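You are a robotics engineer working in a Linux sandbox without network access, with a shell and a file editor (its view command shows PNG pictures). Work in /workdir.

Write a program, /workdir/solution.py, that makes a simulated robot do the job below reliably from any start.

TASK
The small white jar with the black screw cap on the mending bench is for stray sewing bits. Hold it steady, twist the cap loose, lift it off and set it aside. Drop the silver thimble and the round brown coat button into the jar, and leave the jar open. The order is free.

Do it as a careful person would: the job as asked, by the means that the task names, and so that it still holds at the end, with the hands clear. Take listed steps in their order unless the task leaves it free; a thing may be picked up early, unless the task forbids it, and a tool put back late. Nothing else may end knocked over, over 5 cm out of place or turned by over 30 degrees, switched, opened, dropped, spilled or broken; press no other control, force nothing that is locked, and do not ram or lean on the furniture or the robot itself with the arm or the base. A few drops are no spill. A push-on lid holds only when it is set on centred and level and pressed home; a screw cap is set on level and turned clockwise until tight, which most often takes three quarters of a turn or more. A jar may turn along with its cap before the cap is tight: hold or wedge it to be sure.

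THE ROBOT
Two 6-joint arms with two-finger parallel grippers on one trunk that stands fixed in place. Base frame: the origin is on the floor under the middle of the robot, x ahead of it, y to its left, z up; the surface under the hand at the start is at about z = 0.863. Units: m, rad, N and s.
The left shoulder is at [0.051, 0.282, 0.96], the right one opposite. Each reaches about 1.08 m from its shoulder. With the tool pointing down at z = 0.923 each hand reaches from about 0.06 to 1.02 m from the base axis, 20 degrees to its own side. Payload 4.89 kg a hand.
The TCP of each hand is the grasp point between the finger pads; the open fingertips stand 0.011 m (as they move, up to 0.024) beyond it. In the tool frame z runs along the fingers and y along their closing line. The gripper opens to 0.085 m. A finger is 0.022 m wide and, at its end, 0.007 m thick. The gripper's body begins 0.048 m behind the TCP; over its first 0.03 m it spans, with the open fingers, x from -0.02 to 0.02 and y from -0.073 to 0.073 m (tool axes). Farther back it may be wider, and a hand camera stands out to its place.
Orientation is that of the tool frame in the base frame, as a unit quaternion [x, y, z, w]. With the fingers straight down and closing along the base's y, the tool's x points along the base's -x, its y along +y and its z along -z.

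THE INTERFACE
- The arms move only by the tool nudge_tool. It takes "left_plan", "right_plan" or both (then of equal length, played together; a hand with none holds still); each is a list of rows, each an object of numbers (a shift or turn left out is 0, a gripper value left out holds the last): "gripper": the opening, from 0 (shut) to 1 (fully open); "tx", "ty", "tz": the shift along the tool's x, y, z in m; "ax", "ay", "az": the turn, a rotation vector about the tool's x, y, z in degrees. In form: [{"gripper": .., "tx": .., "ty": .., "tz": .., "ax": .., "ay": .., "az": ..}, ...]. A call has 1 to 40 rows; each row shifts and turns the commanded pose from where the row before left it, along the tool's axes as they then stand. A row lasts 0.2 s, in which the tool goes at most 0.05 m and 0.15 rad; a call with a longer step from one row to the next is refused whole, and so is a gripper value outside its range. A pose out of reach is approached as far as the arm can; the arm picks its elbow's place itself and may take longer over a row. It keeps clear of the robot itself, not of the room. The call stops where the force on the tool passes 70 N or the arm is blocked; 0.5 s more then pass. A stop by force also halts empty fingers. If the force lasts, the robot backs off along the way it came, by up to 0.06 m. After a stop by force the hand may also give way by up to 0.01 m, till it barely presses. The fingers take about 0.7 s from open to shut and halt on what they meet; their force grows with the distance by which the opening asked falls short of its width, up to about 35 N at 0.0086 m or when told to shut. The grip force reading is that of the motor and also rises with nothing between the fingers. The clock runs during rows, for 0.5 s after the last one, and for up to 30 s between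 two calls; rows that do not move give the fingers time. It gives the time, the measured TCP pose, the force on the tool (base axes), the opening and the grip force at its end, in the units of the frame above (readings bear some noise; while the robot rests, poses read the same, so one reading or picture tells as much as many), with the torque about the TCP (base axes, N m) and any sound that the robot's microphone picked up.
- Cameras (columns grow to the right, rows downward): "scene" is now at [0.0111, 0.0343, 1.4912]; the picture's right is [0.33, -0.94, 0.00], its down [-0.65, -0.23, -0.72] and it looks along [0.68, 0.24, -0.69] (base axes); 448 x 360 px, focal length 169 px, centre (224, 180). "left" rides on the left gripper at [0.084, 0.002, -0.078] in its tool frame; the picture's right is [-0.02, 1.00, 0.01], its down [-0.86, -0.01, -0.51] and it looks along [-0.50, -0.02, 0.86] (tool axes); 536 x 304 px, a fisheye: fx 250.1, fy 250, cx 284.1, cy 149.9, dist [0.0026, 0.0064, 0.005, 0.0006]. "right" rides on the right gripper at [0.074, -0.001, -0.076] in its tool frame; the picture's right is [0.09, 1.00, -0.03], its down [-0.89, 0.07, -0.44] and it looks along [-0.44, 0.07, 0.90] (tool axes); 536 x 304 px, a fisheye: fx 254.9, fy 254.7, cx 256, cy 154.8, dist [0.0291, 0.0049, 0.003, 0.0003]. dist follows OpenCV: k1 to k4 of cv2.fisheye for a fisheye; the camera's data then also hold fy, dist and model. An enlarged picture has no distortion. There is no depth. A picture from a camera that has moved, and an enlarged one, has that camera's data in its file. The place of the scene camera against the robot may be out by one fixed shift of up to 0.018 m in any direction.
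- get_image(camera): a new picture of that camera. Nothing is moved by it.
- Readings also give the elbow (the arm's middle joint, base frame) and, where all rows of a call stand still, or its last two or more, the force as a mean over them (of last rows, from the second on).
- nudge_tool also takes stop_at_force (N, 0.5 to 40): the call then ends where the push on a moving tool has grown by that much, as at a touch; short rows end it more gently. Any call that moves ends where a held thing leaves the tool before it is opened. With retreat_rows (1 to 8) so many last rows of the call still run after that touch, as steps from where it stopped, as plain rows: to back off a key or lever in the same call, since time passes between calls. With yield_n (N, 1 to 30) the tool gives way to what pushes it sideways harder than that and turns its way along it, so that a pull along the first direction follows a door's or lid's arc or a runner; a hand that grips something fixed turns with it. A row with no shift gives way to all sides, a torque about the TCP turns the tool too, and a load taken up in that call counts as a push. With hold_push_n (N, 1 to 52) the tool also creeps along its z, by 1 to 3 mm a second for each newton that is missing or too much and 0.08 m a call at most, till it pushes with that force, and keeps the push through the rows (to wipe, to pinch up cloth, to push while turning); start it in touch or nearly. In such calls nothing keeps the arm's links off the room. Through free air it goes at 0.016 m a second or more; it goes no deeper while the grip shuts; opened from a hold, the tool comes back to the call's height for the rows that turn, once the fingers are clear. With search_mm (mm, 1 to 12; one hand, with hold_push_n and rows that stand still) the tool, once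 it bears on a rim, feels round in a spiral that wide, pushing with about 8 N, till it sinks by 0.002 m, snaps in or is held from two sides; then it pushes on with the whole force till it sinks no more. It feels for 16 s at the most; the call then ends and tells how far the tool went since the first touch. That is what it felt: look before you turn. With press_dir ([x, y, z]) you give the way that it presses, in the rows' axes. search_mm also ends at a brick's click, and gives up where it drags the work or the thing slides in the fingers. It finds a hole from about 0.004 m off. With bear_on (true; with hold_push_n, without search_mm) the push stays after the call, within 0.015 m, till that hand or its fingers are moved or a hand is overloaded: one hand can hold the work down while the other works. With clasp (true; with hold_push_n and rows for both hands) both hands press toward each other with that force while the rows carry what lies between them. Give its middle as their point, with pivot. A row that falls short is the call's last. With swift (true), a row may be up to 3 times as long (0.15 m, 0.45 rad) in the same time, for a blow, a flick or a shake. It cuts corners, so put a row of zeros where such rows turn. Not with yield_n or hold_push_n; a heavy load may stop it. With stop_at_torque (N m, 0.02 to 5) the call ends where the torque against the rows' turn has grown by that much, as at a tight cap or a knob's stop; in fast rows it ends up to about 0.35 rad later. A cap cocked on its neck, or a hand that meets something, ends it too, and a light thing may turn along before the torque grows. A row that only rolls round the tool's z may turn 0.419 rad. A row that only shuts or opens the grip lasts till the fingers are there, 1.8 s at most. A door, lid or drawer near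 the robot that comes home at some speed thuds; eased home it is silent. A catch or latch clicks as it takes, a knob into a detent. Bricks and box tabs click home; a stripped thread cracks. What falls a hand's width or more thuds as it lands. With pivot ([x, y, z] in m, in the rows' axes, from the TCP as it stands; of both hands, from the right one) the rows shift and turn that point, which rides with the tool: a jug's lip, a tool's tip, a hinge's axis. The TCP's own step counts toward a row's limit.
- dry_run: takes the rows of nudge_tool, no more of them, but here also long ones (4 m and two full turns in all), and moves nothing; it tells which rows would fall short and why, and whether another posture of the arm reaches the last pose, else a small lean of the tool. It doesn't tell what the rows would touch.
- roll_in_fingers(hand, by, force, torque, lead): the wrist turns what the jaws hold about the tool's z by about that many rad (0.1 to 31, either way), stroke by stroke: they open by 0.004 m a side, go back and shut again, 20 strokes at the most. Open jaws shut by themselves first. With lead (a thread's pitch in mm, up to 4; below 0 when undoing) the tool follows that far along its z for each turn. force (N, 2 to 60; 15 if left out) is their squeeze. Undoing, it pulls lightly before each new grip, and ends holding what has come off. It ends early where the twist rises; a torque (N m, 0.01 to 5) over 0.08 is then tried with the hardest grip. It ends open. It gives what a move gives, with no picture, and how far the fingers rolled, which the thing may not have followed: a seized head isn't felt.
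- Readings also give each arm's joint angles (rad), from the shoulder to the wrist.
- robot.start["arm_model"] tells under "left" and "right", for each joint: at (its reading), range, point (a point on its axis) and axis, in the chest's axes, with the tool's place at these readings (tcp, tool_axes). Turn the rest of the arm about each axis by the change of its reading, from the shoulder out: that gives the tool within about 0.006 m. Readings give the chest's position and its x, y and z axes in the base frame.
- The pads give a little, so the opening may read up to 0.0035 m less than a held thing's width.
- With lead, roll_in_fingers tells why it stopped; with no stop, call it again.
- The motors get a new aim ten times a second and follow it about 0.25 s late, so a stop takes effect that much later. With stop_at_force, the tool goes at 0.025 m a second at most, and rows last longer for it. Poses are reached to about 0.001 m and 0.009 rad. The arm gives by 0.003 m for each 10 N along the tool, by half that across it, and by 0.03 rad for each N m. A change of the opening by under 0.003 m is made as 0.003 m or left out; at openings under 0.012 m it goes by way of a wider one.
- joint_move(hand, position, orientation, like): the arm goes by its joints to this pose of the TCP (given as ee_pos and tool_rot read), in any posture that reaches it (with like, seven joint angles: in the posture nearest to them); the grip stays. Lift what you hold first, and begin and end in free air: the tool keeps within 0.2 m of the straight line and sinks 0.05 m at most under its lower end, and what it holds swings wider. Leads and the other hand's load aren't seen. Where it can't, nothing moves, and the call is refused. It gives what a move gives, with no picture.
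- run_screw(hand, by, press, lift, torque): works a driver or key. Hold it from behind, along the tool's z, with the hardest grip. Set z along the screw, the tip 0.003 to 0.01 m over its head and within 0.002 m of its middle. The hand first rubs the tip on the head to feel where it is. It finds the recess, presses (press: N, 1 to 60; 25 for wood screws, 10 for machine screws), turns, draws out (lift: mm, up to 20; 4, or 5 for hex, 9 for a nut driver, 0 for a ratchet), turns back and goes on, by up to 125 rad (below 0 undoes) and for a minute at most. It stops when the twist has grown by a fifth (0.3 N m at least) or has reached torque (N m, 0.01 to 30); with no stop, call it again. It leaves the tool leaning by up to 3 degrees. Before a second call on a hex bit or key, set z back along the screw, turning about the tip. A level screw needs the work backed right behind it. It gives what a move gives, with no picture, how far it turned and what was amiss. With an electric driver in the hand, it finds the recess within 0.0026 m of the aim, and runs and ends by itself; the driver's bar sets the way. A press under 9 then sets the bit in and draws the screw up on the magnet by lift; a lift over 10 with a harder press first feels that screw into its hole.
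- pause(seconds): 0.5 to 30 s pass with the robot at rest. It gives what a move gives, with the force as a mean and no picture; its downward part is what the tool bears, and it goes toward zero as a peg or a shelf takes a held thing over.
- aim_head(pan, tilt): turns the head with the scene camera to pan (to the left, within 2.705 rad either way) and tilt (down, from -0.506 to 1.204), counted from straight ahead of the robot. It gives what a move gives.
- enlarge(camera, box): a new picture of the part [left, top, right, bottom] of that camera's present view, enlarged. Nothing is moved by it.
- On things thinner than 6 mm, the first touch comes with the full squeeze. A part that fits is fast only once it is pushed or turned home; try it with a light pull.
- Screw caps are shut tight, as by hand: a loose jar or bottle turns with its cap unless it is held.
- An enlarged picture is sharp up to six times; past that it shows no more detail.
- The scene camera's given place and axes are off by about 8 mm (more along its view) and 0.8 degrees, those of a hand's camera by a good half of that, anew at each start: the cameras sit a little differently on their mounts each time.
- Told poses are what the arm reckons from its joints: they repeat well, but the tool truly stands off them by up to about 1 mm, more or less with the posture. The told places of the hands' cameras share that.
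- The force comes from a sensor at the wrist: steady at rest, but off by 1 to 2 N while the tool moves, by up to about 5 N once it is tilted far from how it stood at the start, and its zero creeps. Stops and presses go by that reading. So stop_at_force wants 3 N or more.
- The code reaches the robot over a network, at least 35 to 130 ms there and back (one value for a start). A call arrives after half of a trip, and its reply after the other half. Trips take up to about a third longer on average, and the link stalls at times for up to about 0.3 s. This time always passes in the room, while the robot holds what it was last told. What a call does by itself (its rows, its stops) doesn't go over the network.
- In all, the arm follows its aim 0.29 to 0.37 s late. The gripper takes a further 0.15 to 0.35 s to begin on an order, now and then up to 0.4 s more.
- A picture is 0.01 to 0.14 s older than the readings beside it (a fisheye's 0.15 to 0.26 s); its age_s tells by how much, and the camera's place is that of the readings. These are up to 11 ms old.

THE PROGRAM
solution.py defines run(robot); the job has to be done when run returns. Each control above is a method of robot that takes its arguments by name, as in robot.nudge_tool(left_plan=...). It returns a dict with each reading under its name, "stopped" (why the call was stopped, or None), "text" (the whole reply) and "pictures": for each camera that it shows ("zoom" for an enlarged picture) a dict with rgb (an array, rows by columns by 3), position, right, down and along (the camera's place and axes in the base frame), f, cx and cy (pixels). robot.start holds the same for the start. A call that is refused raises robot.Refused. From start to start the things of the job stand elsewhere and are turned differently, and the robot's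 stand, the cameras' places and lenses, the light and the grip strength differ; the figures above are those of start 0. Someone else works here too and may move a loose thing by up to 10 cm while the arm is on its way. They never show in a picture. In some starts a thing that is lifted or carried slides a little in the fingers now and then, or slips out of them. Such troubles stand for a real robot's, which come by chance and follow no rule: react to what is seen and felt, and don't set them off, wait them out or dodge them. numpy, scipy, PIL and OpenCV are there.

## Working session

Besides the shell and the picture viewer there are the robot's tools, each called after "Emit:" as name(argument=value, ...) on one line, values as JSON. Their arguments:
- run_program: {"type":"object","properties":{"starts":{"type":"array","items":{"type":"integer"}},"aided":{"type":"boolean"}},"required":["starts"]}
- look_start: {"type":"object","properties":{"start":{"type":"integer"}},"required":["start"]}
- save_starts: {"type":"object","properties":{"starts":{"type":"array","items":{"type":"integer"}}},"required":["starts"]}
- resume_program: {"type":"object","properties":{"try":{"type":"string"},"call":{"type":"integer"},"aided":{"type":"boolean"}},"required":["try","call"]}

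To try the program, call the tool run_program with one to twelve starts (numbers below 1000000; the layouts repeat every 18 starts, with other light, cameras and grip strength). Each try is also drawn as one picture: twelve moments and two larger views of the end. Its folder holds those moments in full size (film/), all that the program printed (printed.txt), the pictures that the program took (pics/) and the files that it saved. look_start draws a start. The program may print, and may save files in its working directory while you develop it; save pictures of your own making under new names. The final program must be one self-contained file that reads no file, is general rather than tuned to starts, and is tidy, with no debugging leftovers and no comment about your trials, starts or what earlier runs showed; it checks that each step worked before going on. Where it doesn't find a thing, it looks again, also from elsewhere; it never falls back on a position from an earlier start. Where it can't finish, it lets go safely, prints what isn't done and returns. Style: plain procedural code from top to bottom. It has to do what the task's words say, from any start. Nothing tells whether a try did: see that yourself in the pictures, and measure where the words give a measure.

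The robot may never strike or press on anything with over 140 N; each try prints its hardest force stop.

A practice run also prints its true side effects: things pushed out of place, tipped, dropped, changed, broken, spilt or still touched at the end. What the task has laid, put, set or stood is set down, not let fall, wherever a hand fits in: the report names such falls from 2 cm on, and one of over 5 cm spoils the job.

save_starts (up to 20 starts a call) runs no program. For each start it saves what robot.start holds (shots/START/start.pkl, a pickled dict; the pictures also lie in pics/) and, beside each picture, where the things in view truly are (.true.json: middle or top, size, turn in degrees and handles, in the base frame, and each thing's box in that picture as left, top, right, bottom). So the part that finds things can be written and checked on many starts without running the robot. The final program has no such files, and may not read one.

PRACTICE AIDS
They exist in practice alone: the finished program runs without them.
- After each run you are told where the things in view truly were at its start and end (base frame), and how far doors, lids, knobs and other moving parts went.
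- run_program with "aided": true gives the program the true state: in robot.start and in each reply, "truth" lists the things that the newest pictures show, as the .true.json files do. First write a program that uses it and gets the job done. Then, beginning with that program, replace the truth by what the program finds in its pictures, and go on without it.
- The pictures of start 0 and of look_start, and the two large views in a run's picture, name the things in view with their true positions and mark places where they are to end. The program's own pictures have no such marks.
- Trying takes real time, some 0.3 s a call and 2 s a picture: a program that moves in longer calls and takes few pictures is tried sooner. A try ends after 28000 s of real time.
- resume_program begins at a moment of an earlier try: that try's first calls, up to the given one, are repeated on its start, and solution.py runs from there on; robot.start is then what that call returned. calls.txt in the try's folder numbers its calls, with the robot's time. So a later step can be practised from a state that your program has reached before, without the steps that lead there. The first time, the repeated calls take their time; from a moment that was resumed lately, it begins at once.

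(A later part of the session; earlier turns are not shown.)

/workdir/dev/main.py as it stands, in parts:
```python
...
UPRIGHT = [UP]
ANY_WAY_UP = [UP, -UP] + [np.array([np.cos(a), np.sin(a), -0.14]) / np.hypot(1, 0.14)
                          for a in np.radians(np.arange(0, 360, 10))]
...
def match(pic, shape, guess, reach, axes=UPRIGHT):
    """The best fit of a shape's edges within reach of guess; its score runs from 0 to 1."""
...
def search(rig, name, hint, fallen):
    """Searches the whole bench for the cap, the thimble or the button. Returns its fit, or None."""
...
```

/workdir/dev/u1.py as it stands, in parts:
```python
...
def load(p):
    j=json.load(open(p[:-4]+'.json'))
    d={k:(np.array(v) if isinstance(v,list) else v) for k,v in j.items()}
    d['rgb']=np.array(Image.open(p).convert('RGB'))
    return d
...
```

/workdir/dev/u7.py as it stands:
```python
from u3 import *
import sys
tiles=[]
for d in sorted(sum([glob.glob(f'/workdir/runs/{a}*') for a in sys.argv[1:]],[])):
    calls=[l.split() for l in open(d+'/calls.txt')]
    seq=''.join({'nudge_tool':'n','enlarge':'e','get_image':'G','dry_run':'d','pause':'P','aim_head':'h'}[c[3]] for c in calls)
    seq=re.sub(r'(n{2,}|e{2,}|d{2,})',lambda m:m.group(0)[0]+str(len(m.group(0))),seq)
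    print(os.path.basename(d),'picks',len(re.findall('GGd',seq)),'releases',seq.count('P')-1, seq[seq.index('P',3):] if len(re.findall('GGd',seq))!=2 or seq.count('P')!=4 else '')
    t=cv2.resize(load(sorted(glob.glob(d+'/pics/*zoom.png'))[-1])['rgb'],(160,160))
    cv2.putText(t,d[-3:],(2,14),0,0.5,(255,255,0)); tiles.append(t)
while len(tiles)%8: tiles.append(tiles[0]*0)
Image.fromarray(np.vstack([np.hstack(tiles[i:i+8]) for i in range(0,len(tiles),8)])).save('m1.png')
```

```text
truly, parts that move: heat press clamp lever turns from 0 (shut) to 100 (open) degrees: 100 at the start, 100 to 100 on the way, 100 at the end; presser foot lever slides from 0 (shut) to 15 (open) mm: 0.2 at the start, 0.2 to 0.2 on the way, 0.2 at the end; bobbin winder slides from 0 (shut) to 14 (open) mm: 0 at the start, 0 to 0 on the way, 0 at the end; needle bar slides from 0 (shut) to 14 (open) mm: -0 at the start, -0 to -0 on the way, -0 at the end; sewing machine handwheel turns from 0 (shut) to 360 (open) degrees: 0 at the start, 0 to 0 on the way, 0 at the end; sewing machine run switch turns from -10 (shut) to 10 (open) degrees: -10 at the start, -10 to -10 on the way, -10 at the end; shuttle cover turns from 0 (shut) to 80 (open) degrees: -0 at the start, -0 to -0 on the way, -0 at the end; heat press dial turns from 0 (shut) to 200 (open) degrees: 0 at the start, 0 to 0 on the way, 0 at the end
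Done: the thimble and the button are in the open jar.

start 720006: the program ran to its end; ended at 220 s after 188 calls; force stops 0; side effects: none; picture: runs/023_start720006/film.png
truly, at the start (base frame, m): odds jar middle [0.373, -0.112, 0.905], turned 168.0 degrees; thimble middle [0.449, -0.123, 0.878], turned 0.0 degrees; coat button middle [0.454, 0.116, 0.87], turned -4.0 degrees; heat press clamp lever middle [0.848, 0.219, 1.081], turned to 100.0 degrees (shut 0.0, open 100.0); iron-on patch middle [0.692, 0.2, 0.869], turned -130.0 degrees; iron-on patch middle [0.698, 0.268, 0.869], turned 145.0 degrees; bobbin winder middle [0.828, -0.258, 1.146], slid to 0.0 (shut 0.0, open 0.014); thread spool middle [0.559, -0.366, 0.893], turned 174.0 degrees; thread tension dial middle [0.818, -0.053, 1.103], turned to 90.0 degrees (shut 0.0, open 180.0); thread spool middle [0.53, -0.282, 0.893], turned 146.0 degrees; cocktail napkin middle [0.666, -0.006, 0.869], its own corners [[0.59, 0.098, 0.869], [0.563, -0.077, 0.869], [0.738, -0.105, 0.869], [0.765, 0.07, 0.869]], 100% lying open; heat press dial middle [0.758, 0.315, 0.899], turned to 0.0 degrees (shut 0.0, open 200.0); sewing machine handwheel middle [0.851, -0.338, 1.078], turned to 0.0 degrees (shut 0.0, open 360.0); sewing tape measure middle [0.594, -0.464, 0.876], turned 2.0 degrees; presser foot lever middle [0.883, 0.058, 1.032], slid to 0.0002 (shut 0.0, open 0.015); shuttle cover middle [0.793, 0.026, 0.909], turned to -0.0 degrees (shut 0.0, open 80.0)
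truly, at the end (base frame, m): odds jar middle [0.372, -0.111, 0.905], turned 167.0 degrees; thimble middle [0.37, -0.119, 0.885], turned 17.0 degrees; coat button middle [0.372, -0.111, 0.874], turned 15.0 degrees; odds jar cap middle [0.374, -0.242, 0.876], turned 57.0 degrees; thread spool middle [0.559, -0.366, 0.893], turned 174.0 degrees; thread spool middle [0.53, -0.282, 0.893], turned 146.0 degrees; sewing tape measure middle [0.594, -0.464, 0.876], turned 2.0 degrees; size tab middle [0.473, -0.18, 0.869], turned -151.0 degrees; empty bobbin middle [0.646, -0.416, 0.874], turned 128.0 degrees; coat button middle [0.531, -0.152, 0.87], turned 175.0 degrees; denim offcut middle [0.681, 0.394, 0.87], its own corners [[0.617, 0.472, 0.87], [0.606, 0.335, 0.871], [0.742, 0.32, 0.869], [0.753, 0.456, 0.871]], 100% lying open; empty bobbin middle [0.695, -0.337, 0.874], turned 148.0 degrees; lint roller middle [0.692, -0.63, 0.894], turned 156.0 degrees; iron-on patch middle [0.698, 0.268, 0.869], turned 145.0 degrees; iron-on patch middle [0.692, 0.2, 0.869], turned -130.0 degrees
truly, parts that move: heat press clamp lever turns from 0 (shut) to 100 (open) degrees: 100 at the start, 100 to 100 on the way, 100 at the end; bobbin winder slides from 0 (shut) to 14 (open) mm: 0 at the start, 0 to 0 on the way, 0 at the end; thread tension dial turns from 0 (shut) to 180 (open) degrees: 90 at the start, 90 to 90 on the way, 90 at the end; heat press dial turns from 0 (shut) to 200 (open) degrees: 0 at the start, 0 to 0 on the way, 0 at the end; sewing machine handwheel turns from 0 (shut) to 360 (open) degrees: 0 at the start, 0 to 0 on the way, 0 at the end; presser foot lever slides from 0 (shut) to 15 (open) mm: 0.2 at the start, 0.2 to 0.2 on the way, 0.2 at the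 end; shuttle cover turns from 0 (shut) to 80 (open) degrees: -0 at the start, -0 to -0 on the way, -0 at the end; sewing machine run switch turns from -10 (shut) to 10 (open) degrees: -10 at the start, -10 to -10 on the way, -10 at the end
Done: the thimble and the button are in the open jar.

start 720008: the program ran to its end; ended at 223 s after 157 calls; force stops 0; side effects: none; picture: runs/023_start720008/film.png
truly, at the start (base frame, m): odds jar middle [0.393, -0.001, 0.896], turned -171.0 degrees; thimble middle [0.327, -0.191, 0.87], turned -131.0 degrees; coat button middle [0.305, -0.037, 0.861], turned 19.0 degrees; thread tension dial middle [0.728, 0.153, 1.095], turned to 90.0 degrees (shut 0.0, open 180.0); lint roller middle [0.635, -0.386, 0.886], turned 133.0 degrees; label print button middle [0.798, -0.378, 0.923], slid to -0.0 (shut 0.0, open 0.003); label text dial middle [0.812, -0.308, 0.93], turned to 0.0 degrees (shut 0.0, open 180.0); needle bar middle [0.763, 0.231, 0.988], slid to -0.0 (shut 0.0, open 0.014); bobbins drawer middle [0.916, -0.343, 1.228], slid to 0.0 (shut 0.0, open 0.11); presser foot lever middle [0.781, 0.27, 1.023], slid to 0.0002 (shut 0.0, open 0.015); thread spool middle [0.808, 0.032, 1.155], turned -179.0 degrees; sewing machine handwheel middle [0.792, -0.127, 1.07], turned to 0.0 degrees (shut 0.0, open 360.0); label printer switch middle [0.844, -0.387, 0.925], turned to -10.0 degrees (shut -10.0, open 10.0); sewing tape measure middle [0.49, -0.335, 0.867], turned -85.0 degrees; cocktail napkin middle [0.572, 0.184, 0.861], its own corners [[0.485, 0.278, 0.861], [0.477, 0.101, 0.861], [0.654, 0.092, 0.861], [0.662, 0.269, 0.861]], 100% lying open; bobbin winder middle [0.761, -0.049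, 1.137], slid to 0.0 (shut 0.0, open 0.014)
truly, at the end (base frame, m): odds jar middle [0.393, -0.001, 0.896], turned -171.0 degrees; thimble middle [0.39, -0.018, 0.875], turned -149.0 degrees; coat button middle [0.394, 0.004, 0.865], turned 20.0 degrees; sewing tape measure middle [0.49, -0.335, 0.867], turned -85.0 degrees; thread spool middle [0.489, -0.17, 0.885], turned -178.0 degrees; iron-on patch middle [0.533, 0.399, 0.861], turned -179.0 degrees; odds jar cap middle [0.396, -0.131, 0.867], turned 78.0 degrees; lint roller middle [0.635, -0.386, 0.886], turned 133.0 degrees; thread spool middle [0.502, -0.119, 0.885], turned -133.0 degrees; empty bobbin middle [0.581, -0.203, 0.866], turned -168.0 degrees; iron-on patch middle [0.593, 0.409, 0.861], turned -167.0 degrees; cocktail napkin middle [0.572, 0.184, 0.861], its own corners [[0.485, 0.278, 0.861], [0.477, 0.101, 0.861], [0.654, 0.092, 0.861], [0.662, 0.269, 0.861]], 100% lying open; heat press clamp lever middle [0.728, 0.426, 1.073], turned to 100.0 degrees (shut 0.0, open 100.0); thread tension dial middle [0.728, 0.153, 1.095], turned to 90.0 degrees (shut 0.0, open 180.0); empty bobbin middle [0.635, -0.186, 0.866], turned -123.0 degrees; heat press dial middle [0.628, 0.513, 0.891], turned to 0.0 degrees (shut 0.0, open 200.0)
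truly, parts that move: thread tension dial turns from 0 (shut) to 180 (open) degrees: 90 at the start, 90 to 90 on the way, 90 at the end; label print button slides from 0 (shut) to 3 (open) mm: -0 at the start, -0 to -0 on the way, -0 at the end; label text dial turns from 0 (shut) to 180 (open) degrees: 0 at the start, 0 to 0 on the way, 0 at the end; needle bar slides from 0 (shut) to 14 (open) mm: -0 at the start, -0 to -0 on the way, -0 at the end; bobbins drawer slides from 0 (shut) to 110 (open) mm: 0 at the start, 0 to 0 on the way, 0 at the end; presser foot lever slides from 0 (shut) to 15 (open) mm: 0.2 at the start, 0.2 to 0.2 on the way, 0.2 at the end; sewing machine handwheel turns from 0 (shut) to 360 (open) degrees: 0 at the start, 0 to 0 on the way, 0 at the end; label printer switch turns from -10 (shut) to 10 (open) degrees: -10 at the start, -10 to -10 on the way, -10 at the end
Done: the thimble and the button are in the open jar.
```

```bash
cd /workdir/dev; python u7.py 023; cat > u8.py <<'EOF'
from u3 import *
# where each close look before a pick saw its thing
for d in sorted(sum([glob.glob(f'/workdir/runs/{a}*') for a in sys.argv[1:]],[])):
    ps=sorted(glob.glob(d+'/pics/*.png')); kinds=[os.path.basename(p)[4:-4] for p in ps]
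    idx=[i for i in range(len(ps)-2) if kinds[i]=='zoom' and kinds[i+1] in('left','right') and kinds[i+2]=='scene']
    if len(idx)==2: continue
    s=int(re.search(r'start(\d+)',d).group(1)); J,_=pickle.load(open('jarset.pkl','rb')); b=J[s%18][2]-0.0365
    o=[]
    for i in idx:
        pic=load(ps[i]); h,w=pic['rgb'].shape[:2]
        ray=pic['f']*pic['along']+(w/2-pic['cx'])*pic['right']+(h/2-pic['cy'])*pic['down']
        g=pic['position']+ray*(b-pic['position'][2])/ray[2]
        f=max((match(pic,n,g,0.03,ANY_WAY_UP if n=='thimble' else UPRIGHT) for n in('button','thimble','cap')),key=lambda f:f['score'])
        o.append(f"{f['shape']} {f['score']:.2f} {f['place'][:2]}")
    print(s,o)
EOF
python u8.py 021 022 023; cd ..; cmp solution.py dev/main.py && cmp solution.py runs/023_start9012/solution.py && cmp solution.py runs/021_start112/solution.py && echo same; grep -n "^import\|^from\|print(" solution.py; grep -c -i "truth\|pickle\|debug" solution.py
```

```text
023_start45005 picks 3 releases 4 Pn3en6Ge22dn2eGGdn9Pn2Gedn2eGGdn8en2enPn3e2nGe14dn2eGGdn8en2enPn3e2n
023_start45010 picks 3 releases 3 Pn3en6Ge11dn2eGGdn8en2enPn3e2nGe9dn2eGGdn10GeGe32Ge5dn2eGGdn8en2enPn3e2n
023_start45013 picks 3 releases 3 Pn3en6Ge21dn2eGGdn8en2enPn3e2nGe12dn2eGGdn10GeGedn2eGGdn8en2enPn3e2n
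023_start45014 picks 3 releases 3 Pn3en6Ge18dn2eGGdn8en2enPn3e2nGe17dn2eGGdn10GeGedn2eGGdn9en2enPn3e2n
023_start720001 picks 2 releases 3 
023_start720006 picks 2 releases 3 
023_start720008 picks 2 releases 3 
023_start9012 picks 2 releases 3 
023_start9013 picks 2 releases 3 
023_start9014 picks 2 releases 3 
023_start9016 picks 2 releases 3 
023_start9017 picks 2 releases 3 
130 ['button 0.83 [0.303 0.062]', 'thimble 0.72 [ 0.341 -0.122]', 'thimble 0.69 [ 0.285 -0.203]']
166 ['button 0.83 [0.304 0.065]', 'thimble 0.77 [ 0.339 -0.12 ]', 'thimble 0.70 [ 0.321 -0.065]']
180 ['button 0.92 [0.265 0.35 ]', 'thimble 0.81 [ 0.6   -0.023]', 'thimble 0.83 [ 0.655 -0.079]']
183 ['button 0.87 [0.35  0.364]', 'thimble 0.77 [ 0.374 -0.267]', 'thimble 0.74 [ 0.346 -0.221]']
195 ['button 0.84 [0.29  0.089]', 'button 0.84 [0.307 0.076]', 'thimble 0.78 [ 0.31  -0.269]']
45005 ['button 0.85 [0.466 0.238]', 'button 0.84 [0.499 0.164]', 'thimble 0.81 [ 0.702 -0.247]']
45010 ['button 0.91 [0.513 0.063]', 'thimble 0.79 [ 0.673 -0.072]', 'thimble 0.65 [ 0.688 -0.136]']
45013 ['button 0.88 [0.54  0.189]', 'thimble 0.75 [ 0.536 -0.188]', 'thimble 0.78 [ 0.448 -0.158]']
45014 ['button 0.81 [0.576 0.359]', 'thimble 0.74 [ 0.68  -0.343]', 'thimble 0.74 [ 0.742 -0.397]']
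same
7:import cv2
8:import numpy as np
9:from scipy.spatial.transform import Rotation
914:        print("Stopped:", trouble)
917:        print("Not done:", "; ".join(undone.values()))
919:        print("Done: the thimble and the button are in the open jar.")
0
```

View /workdir/dev/m1.png

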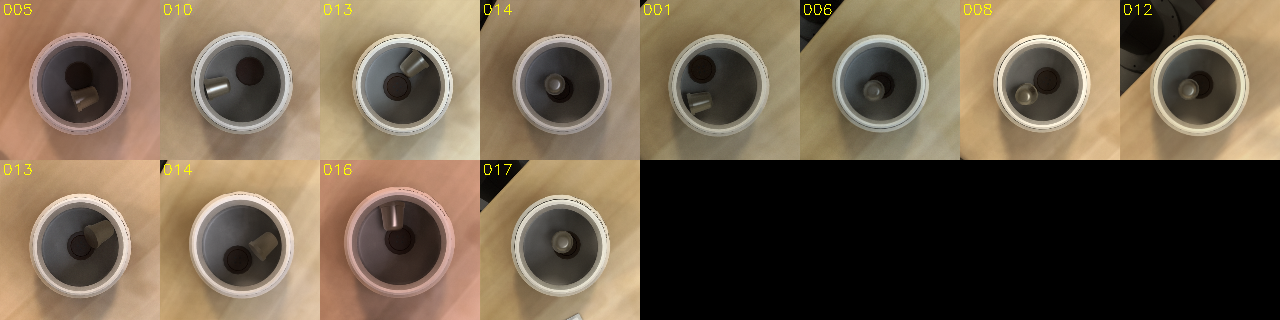

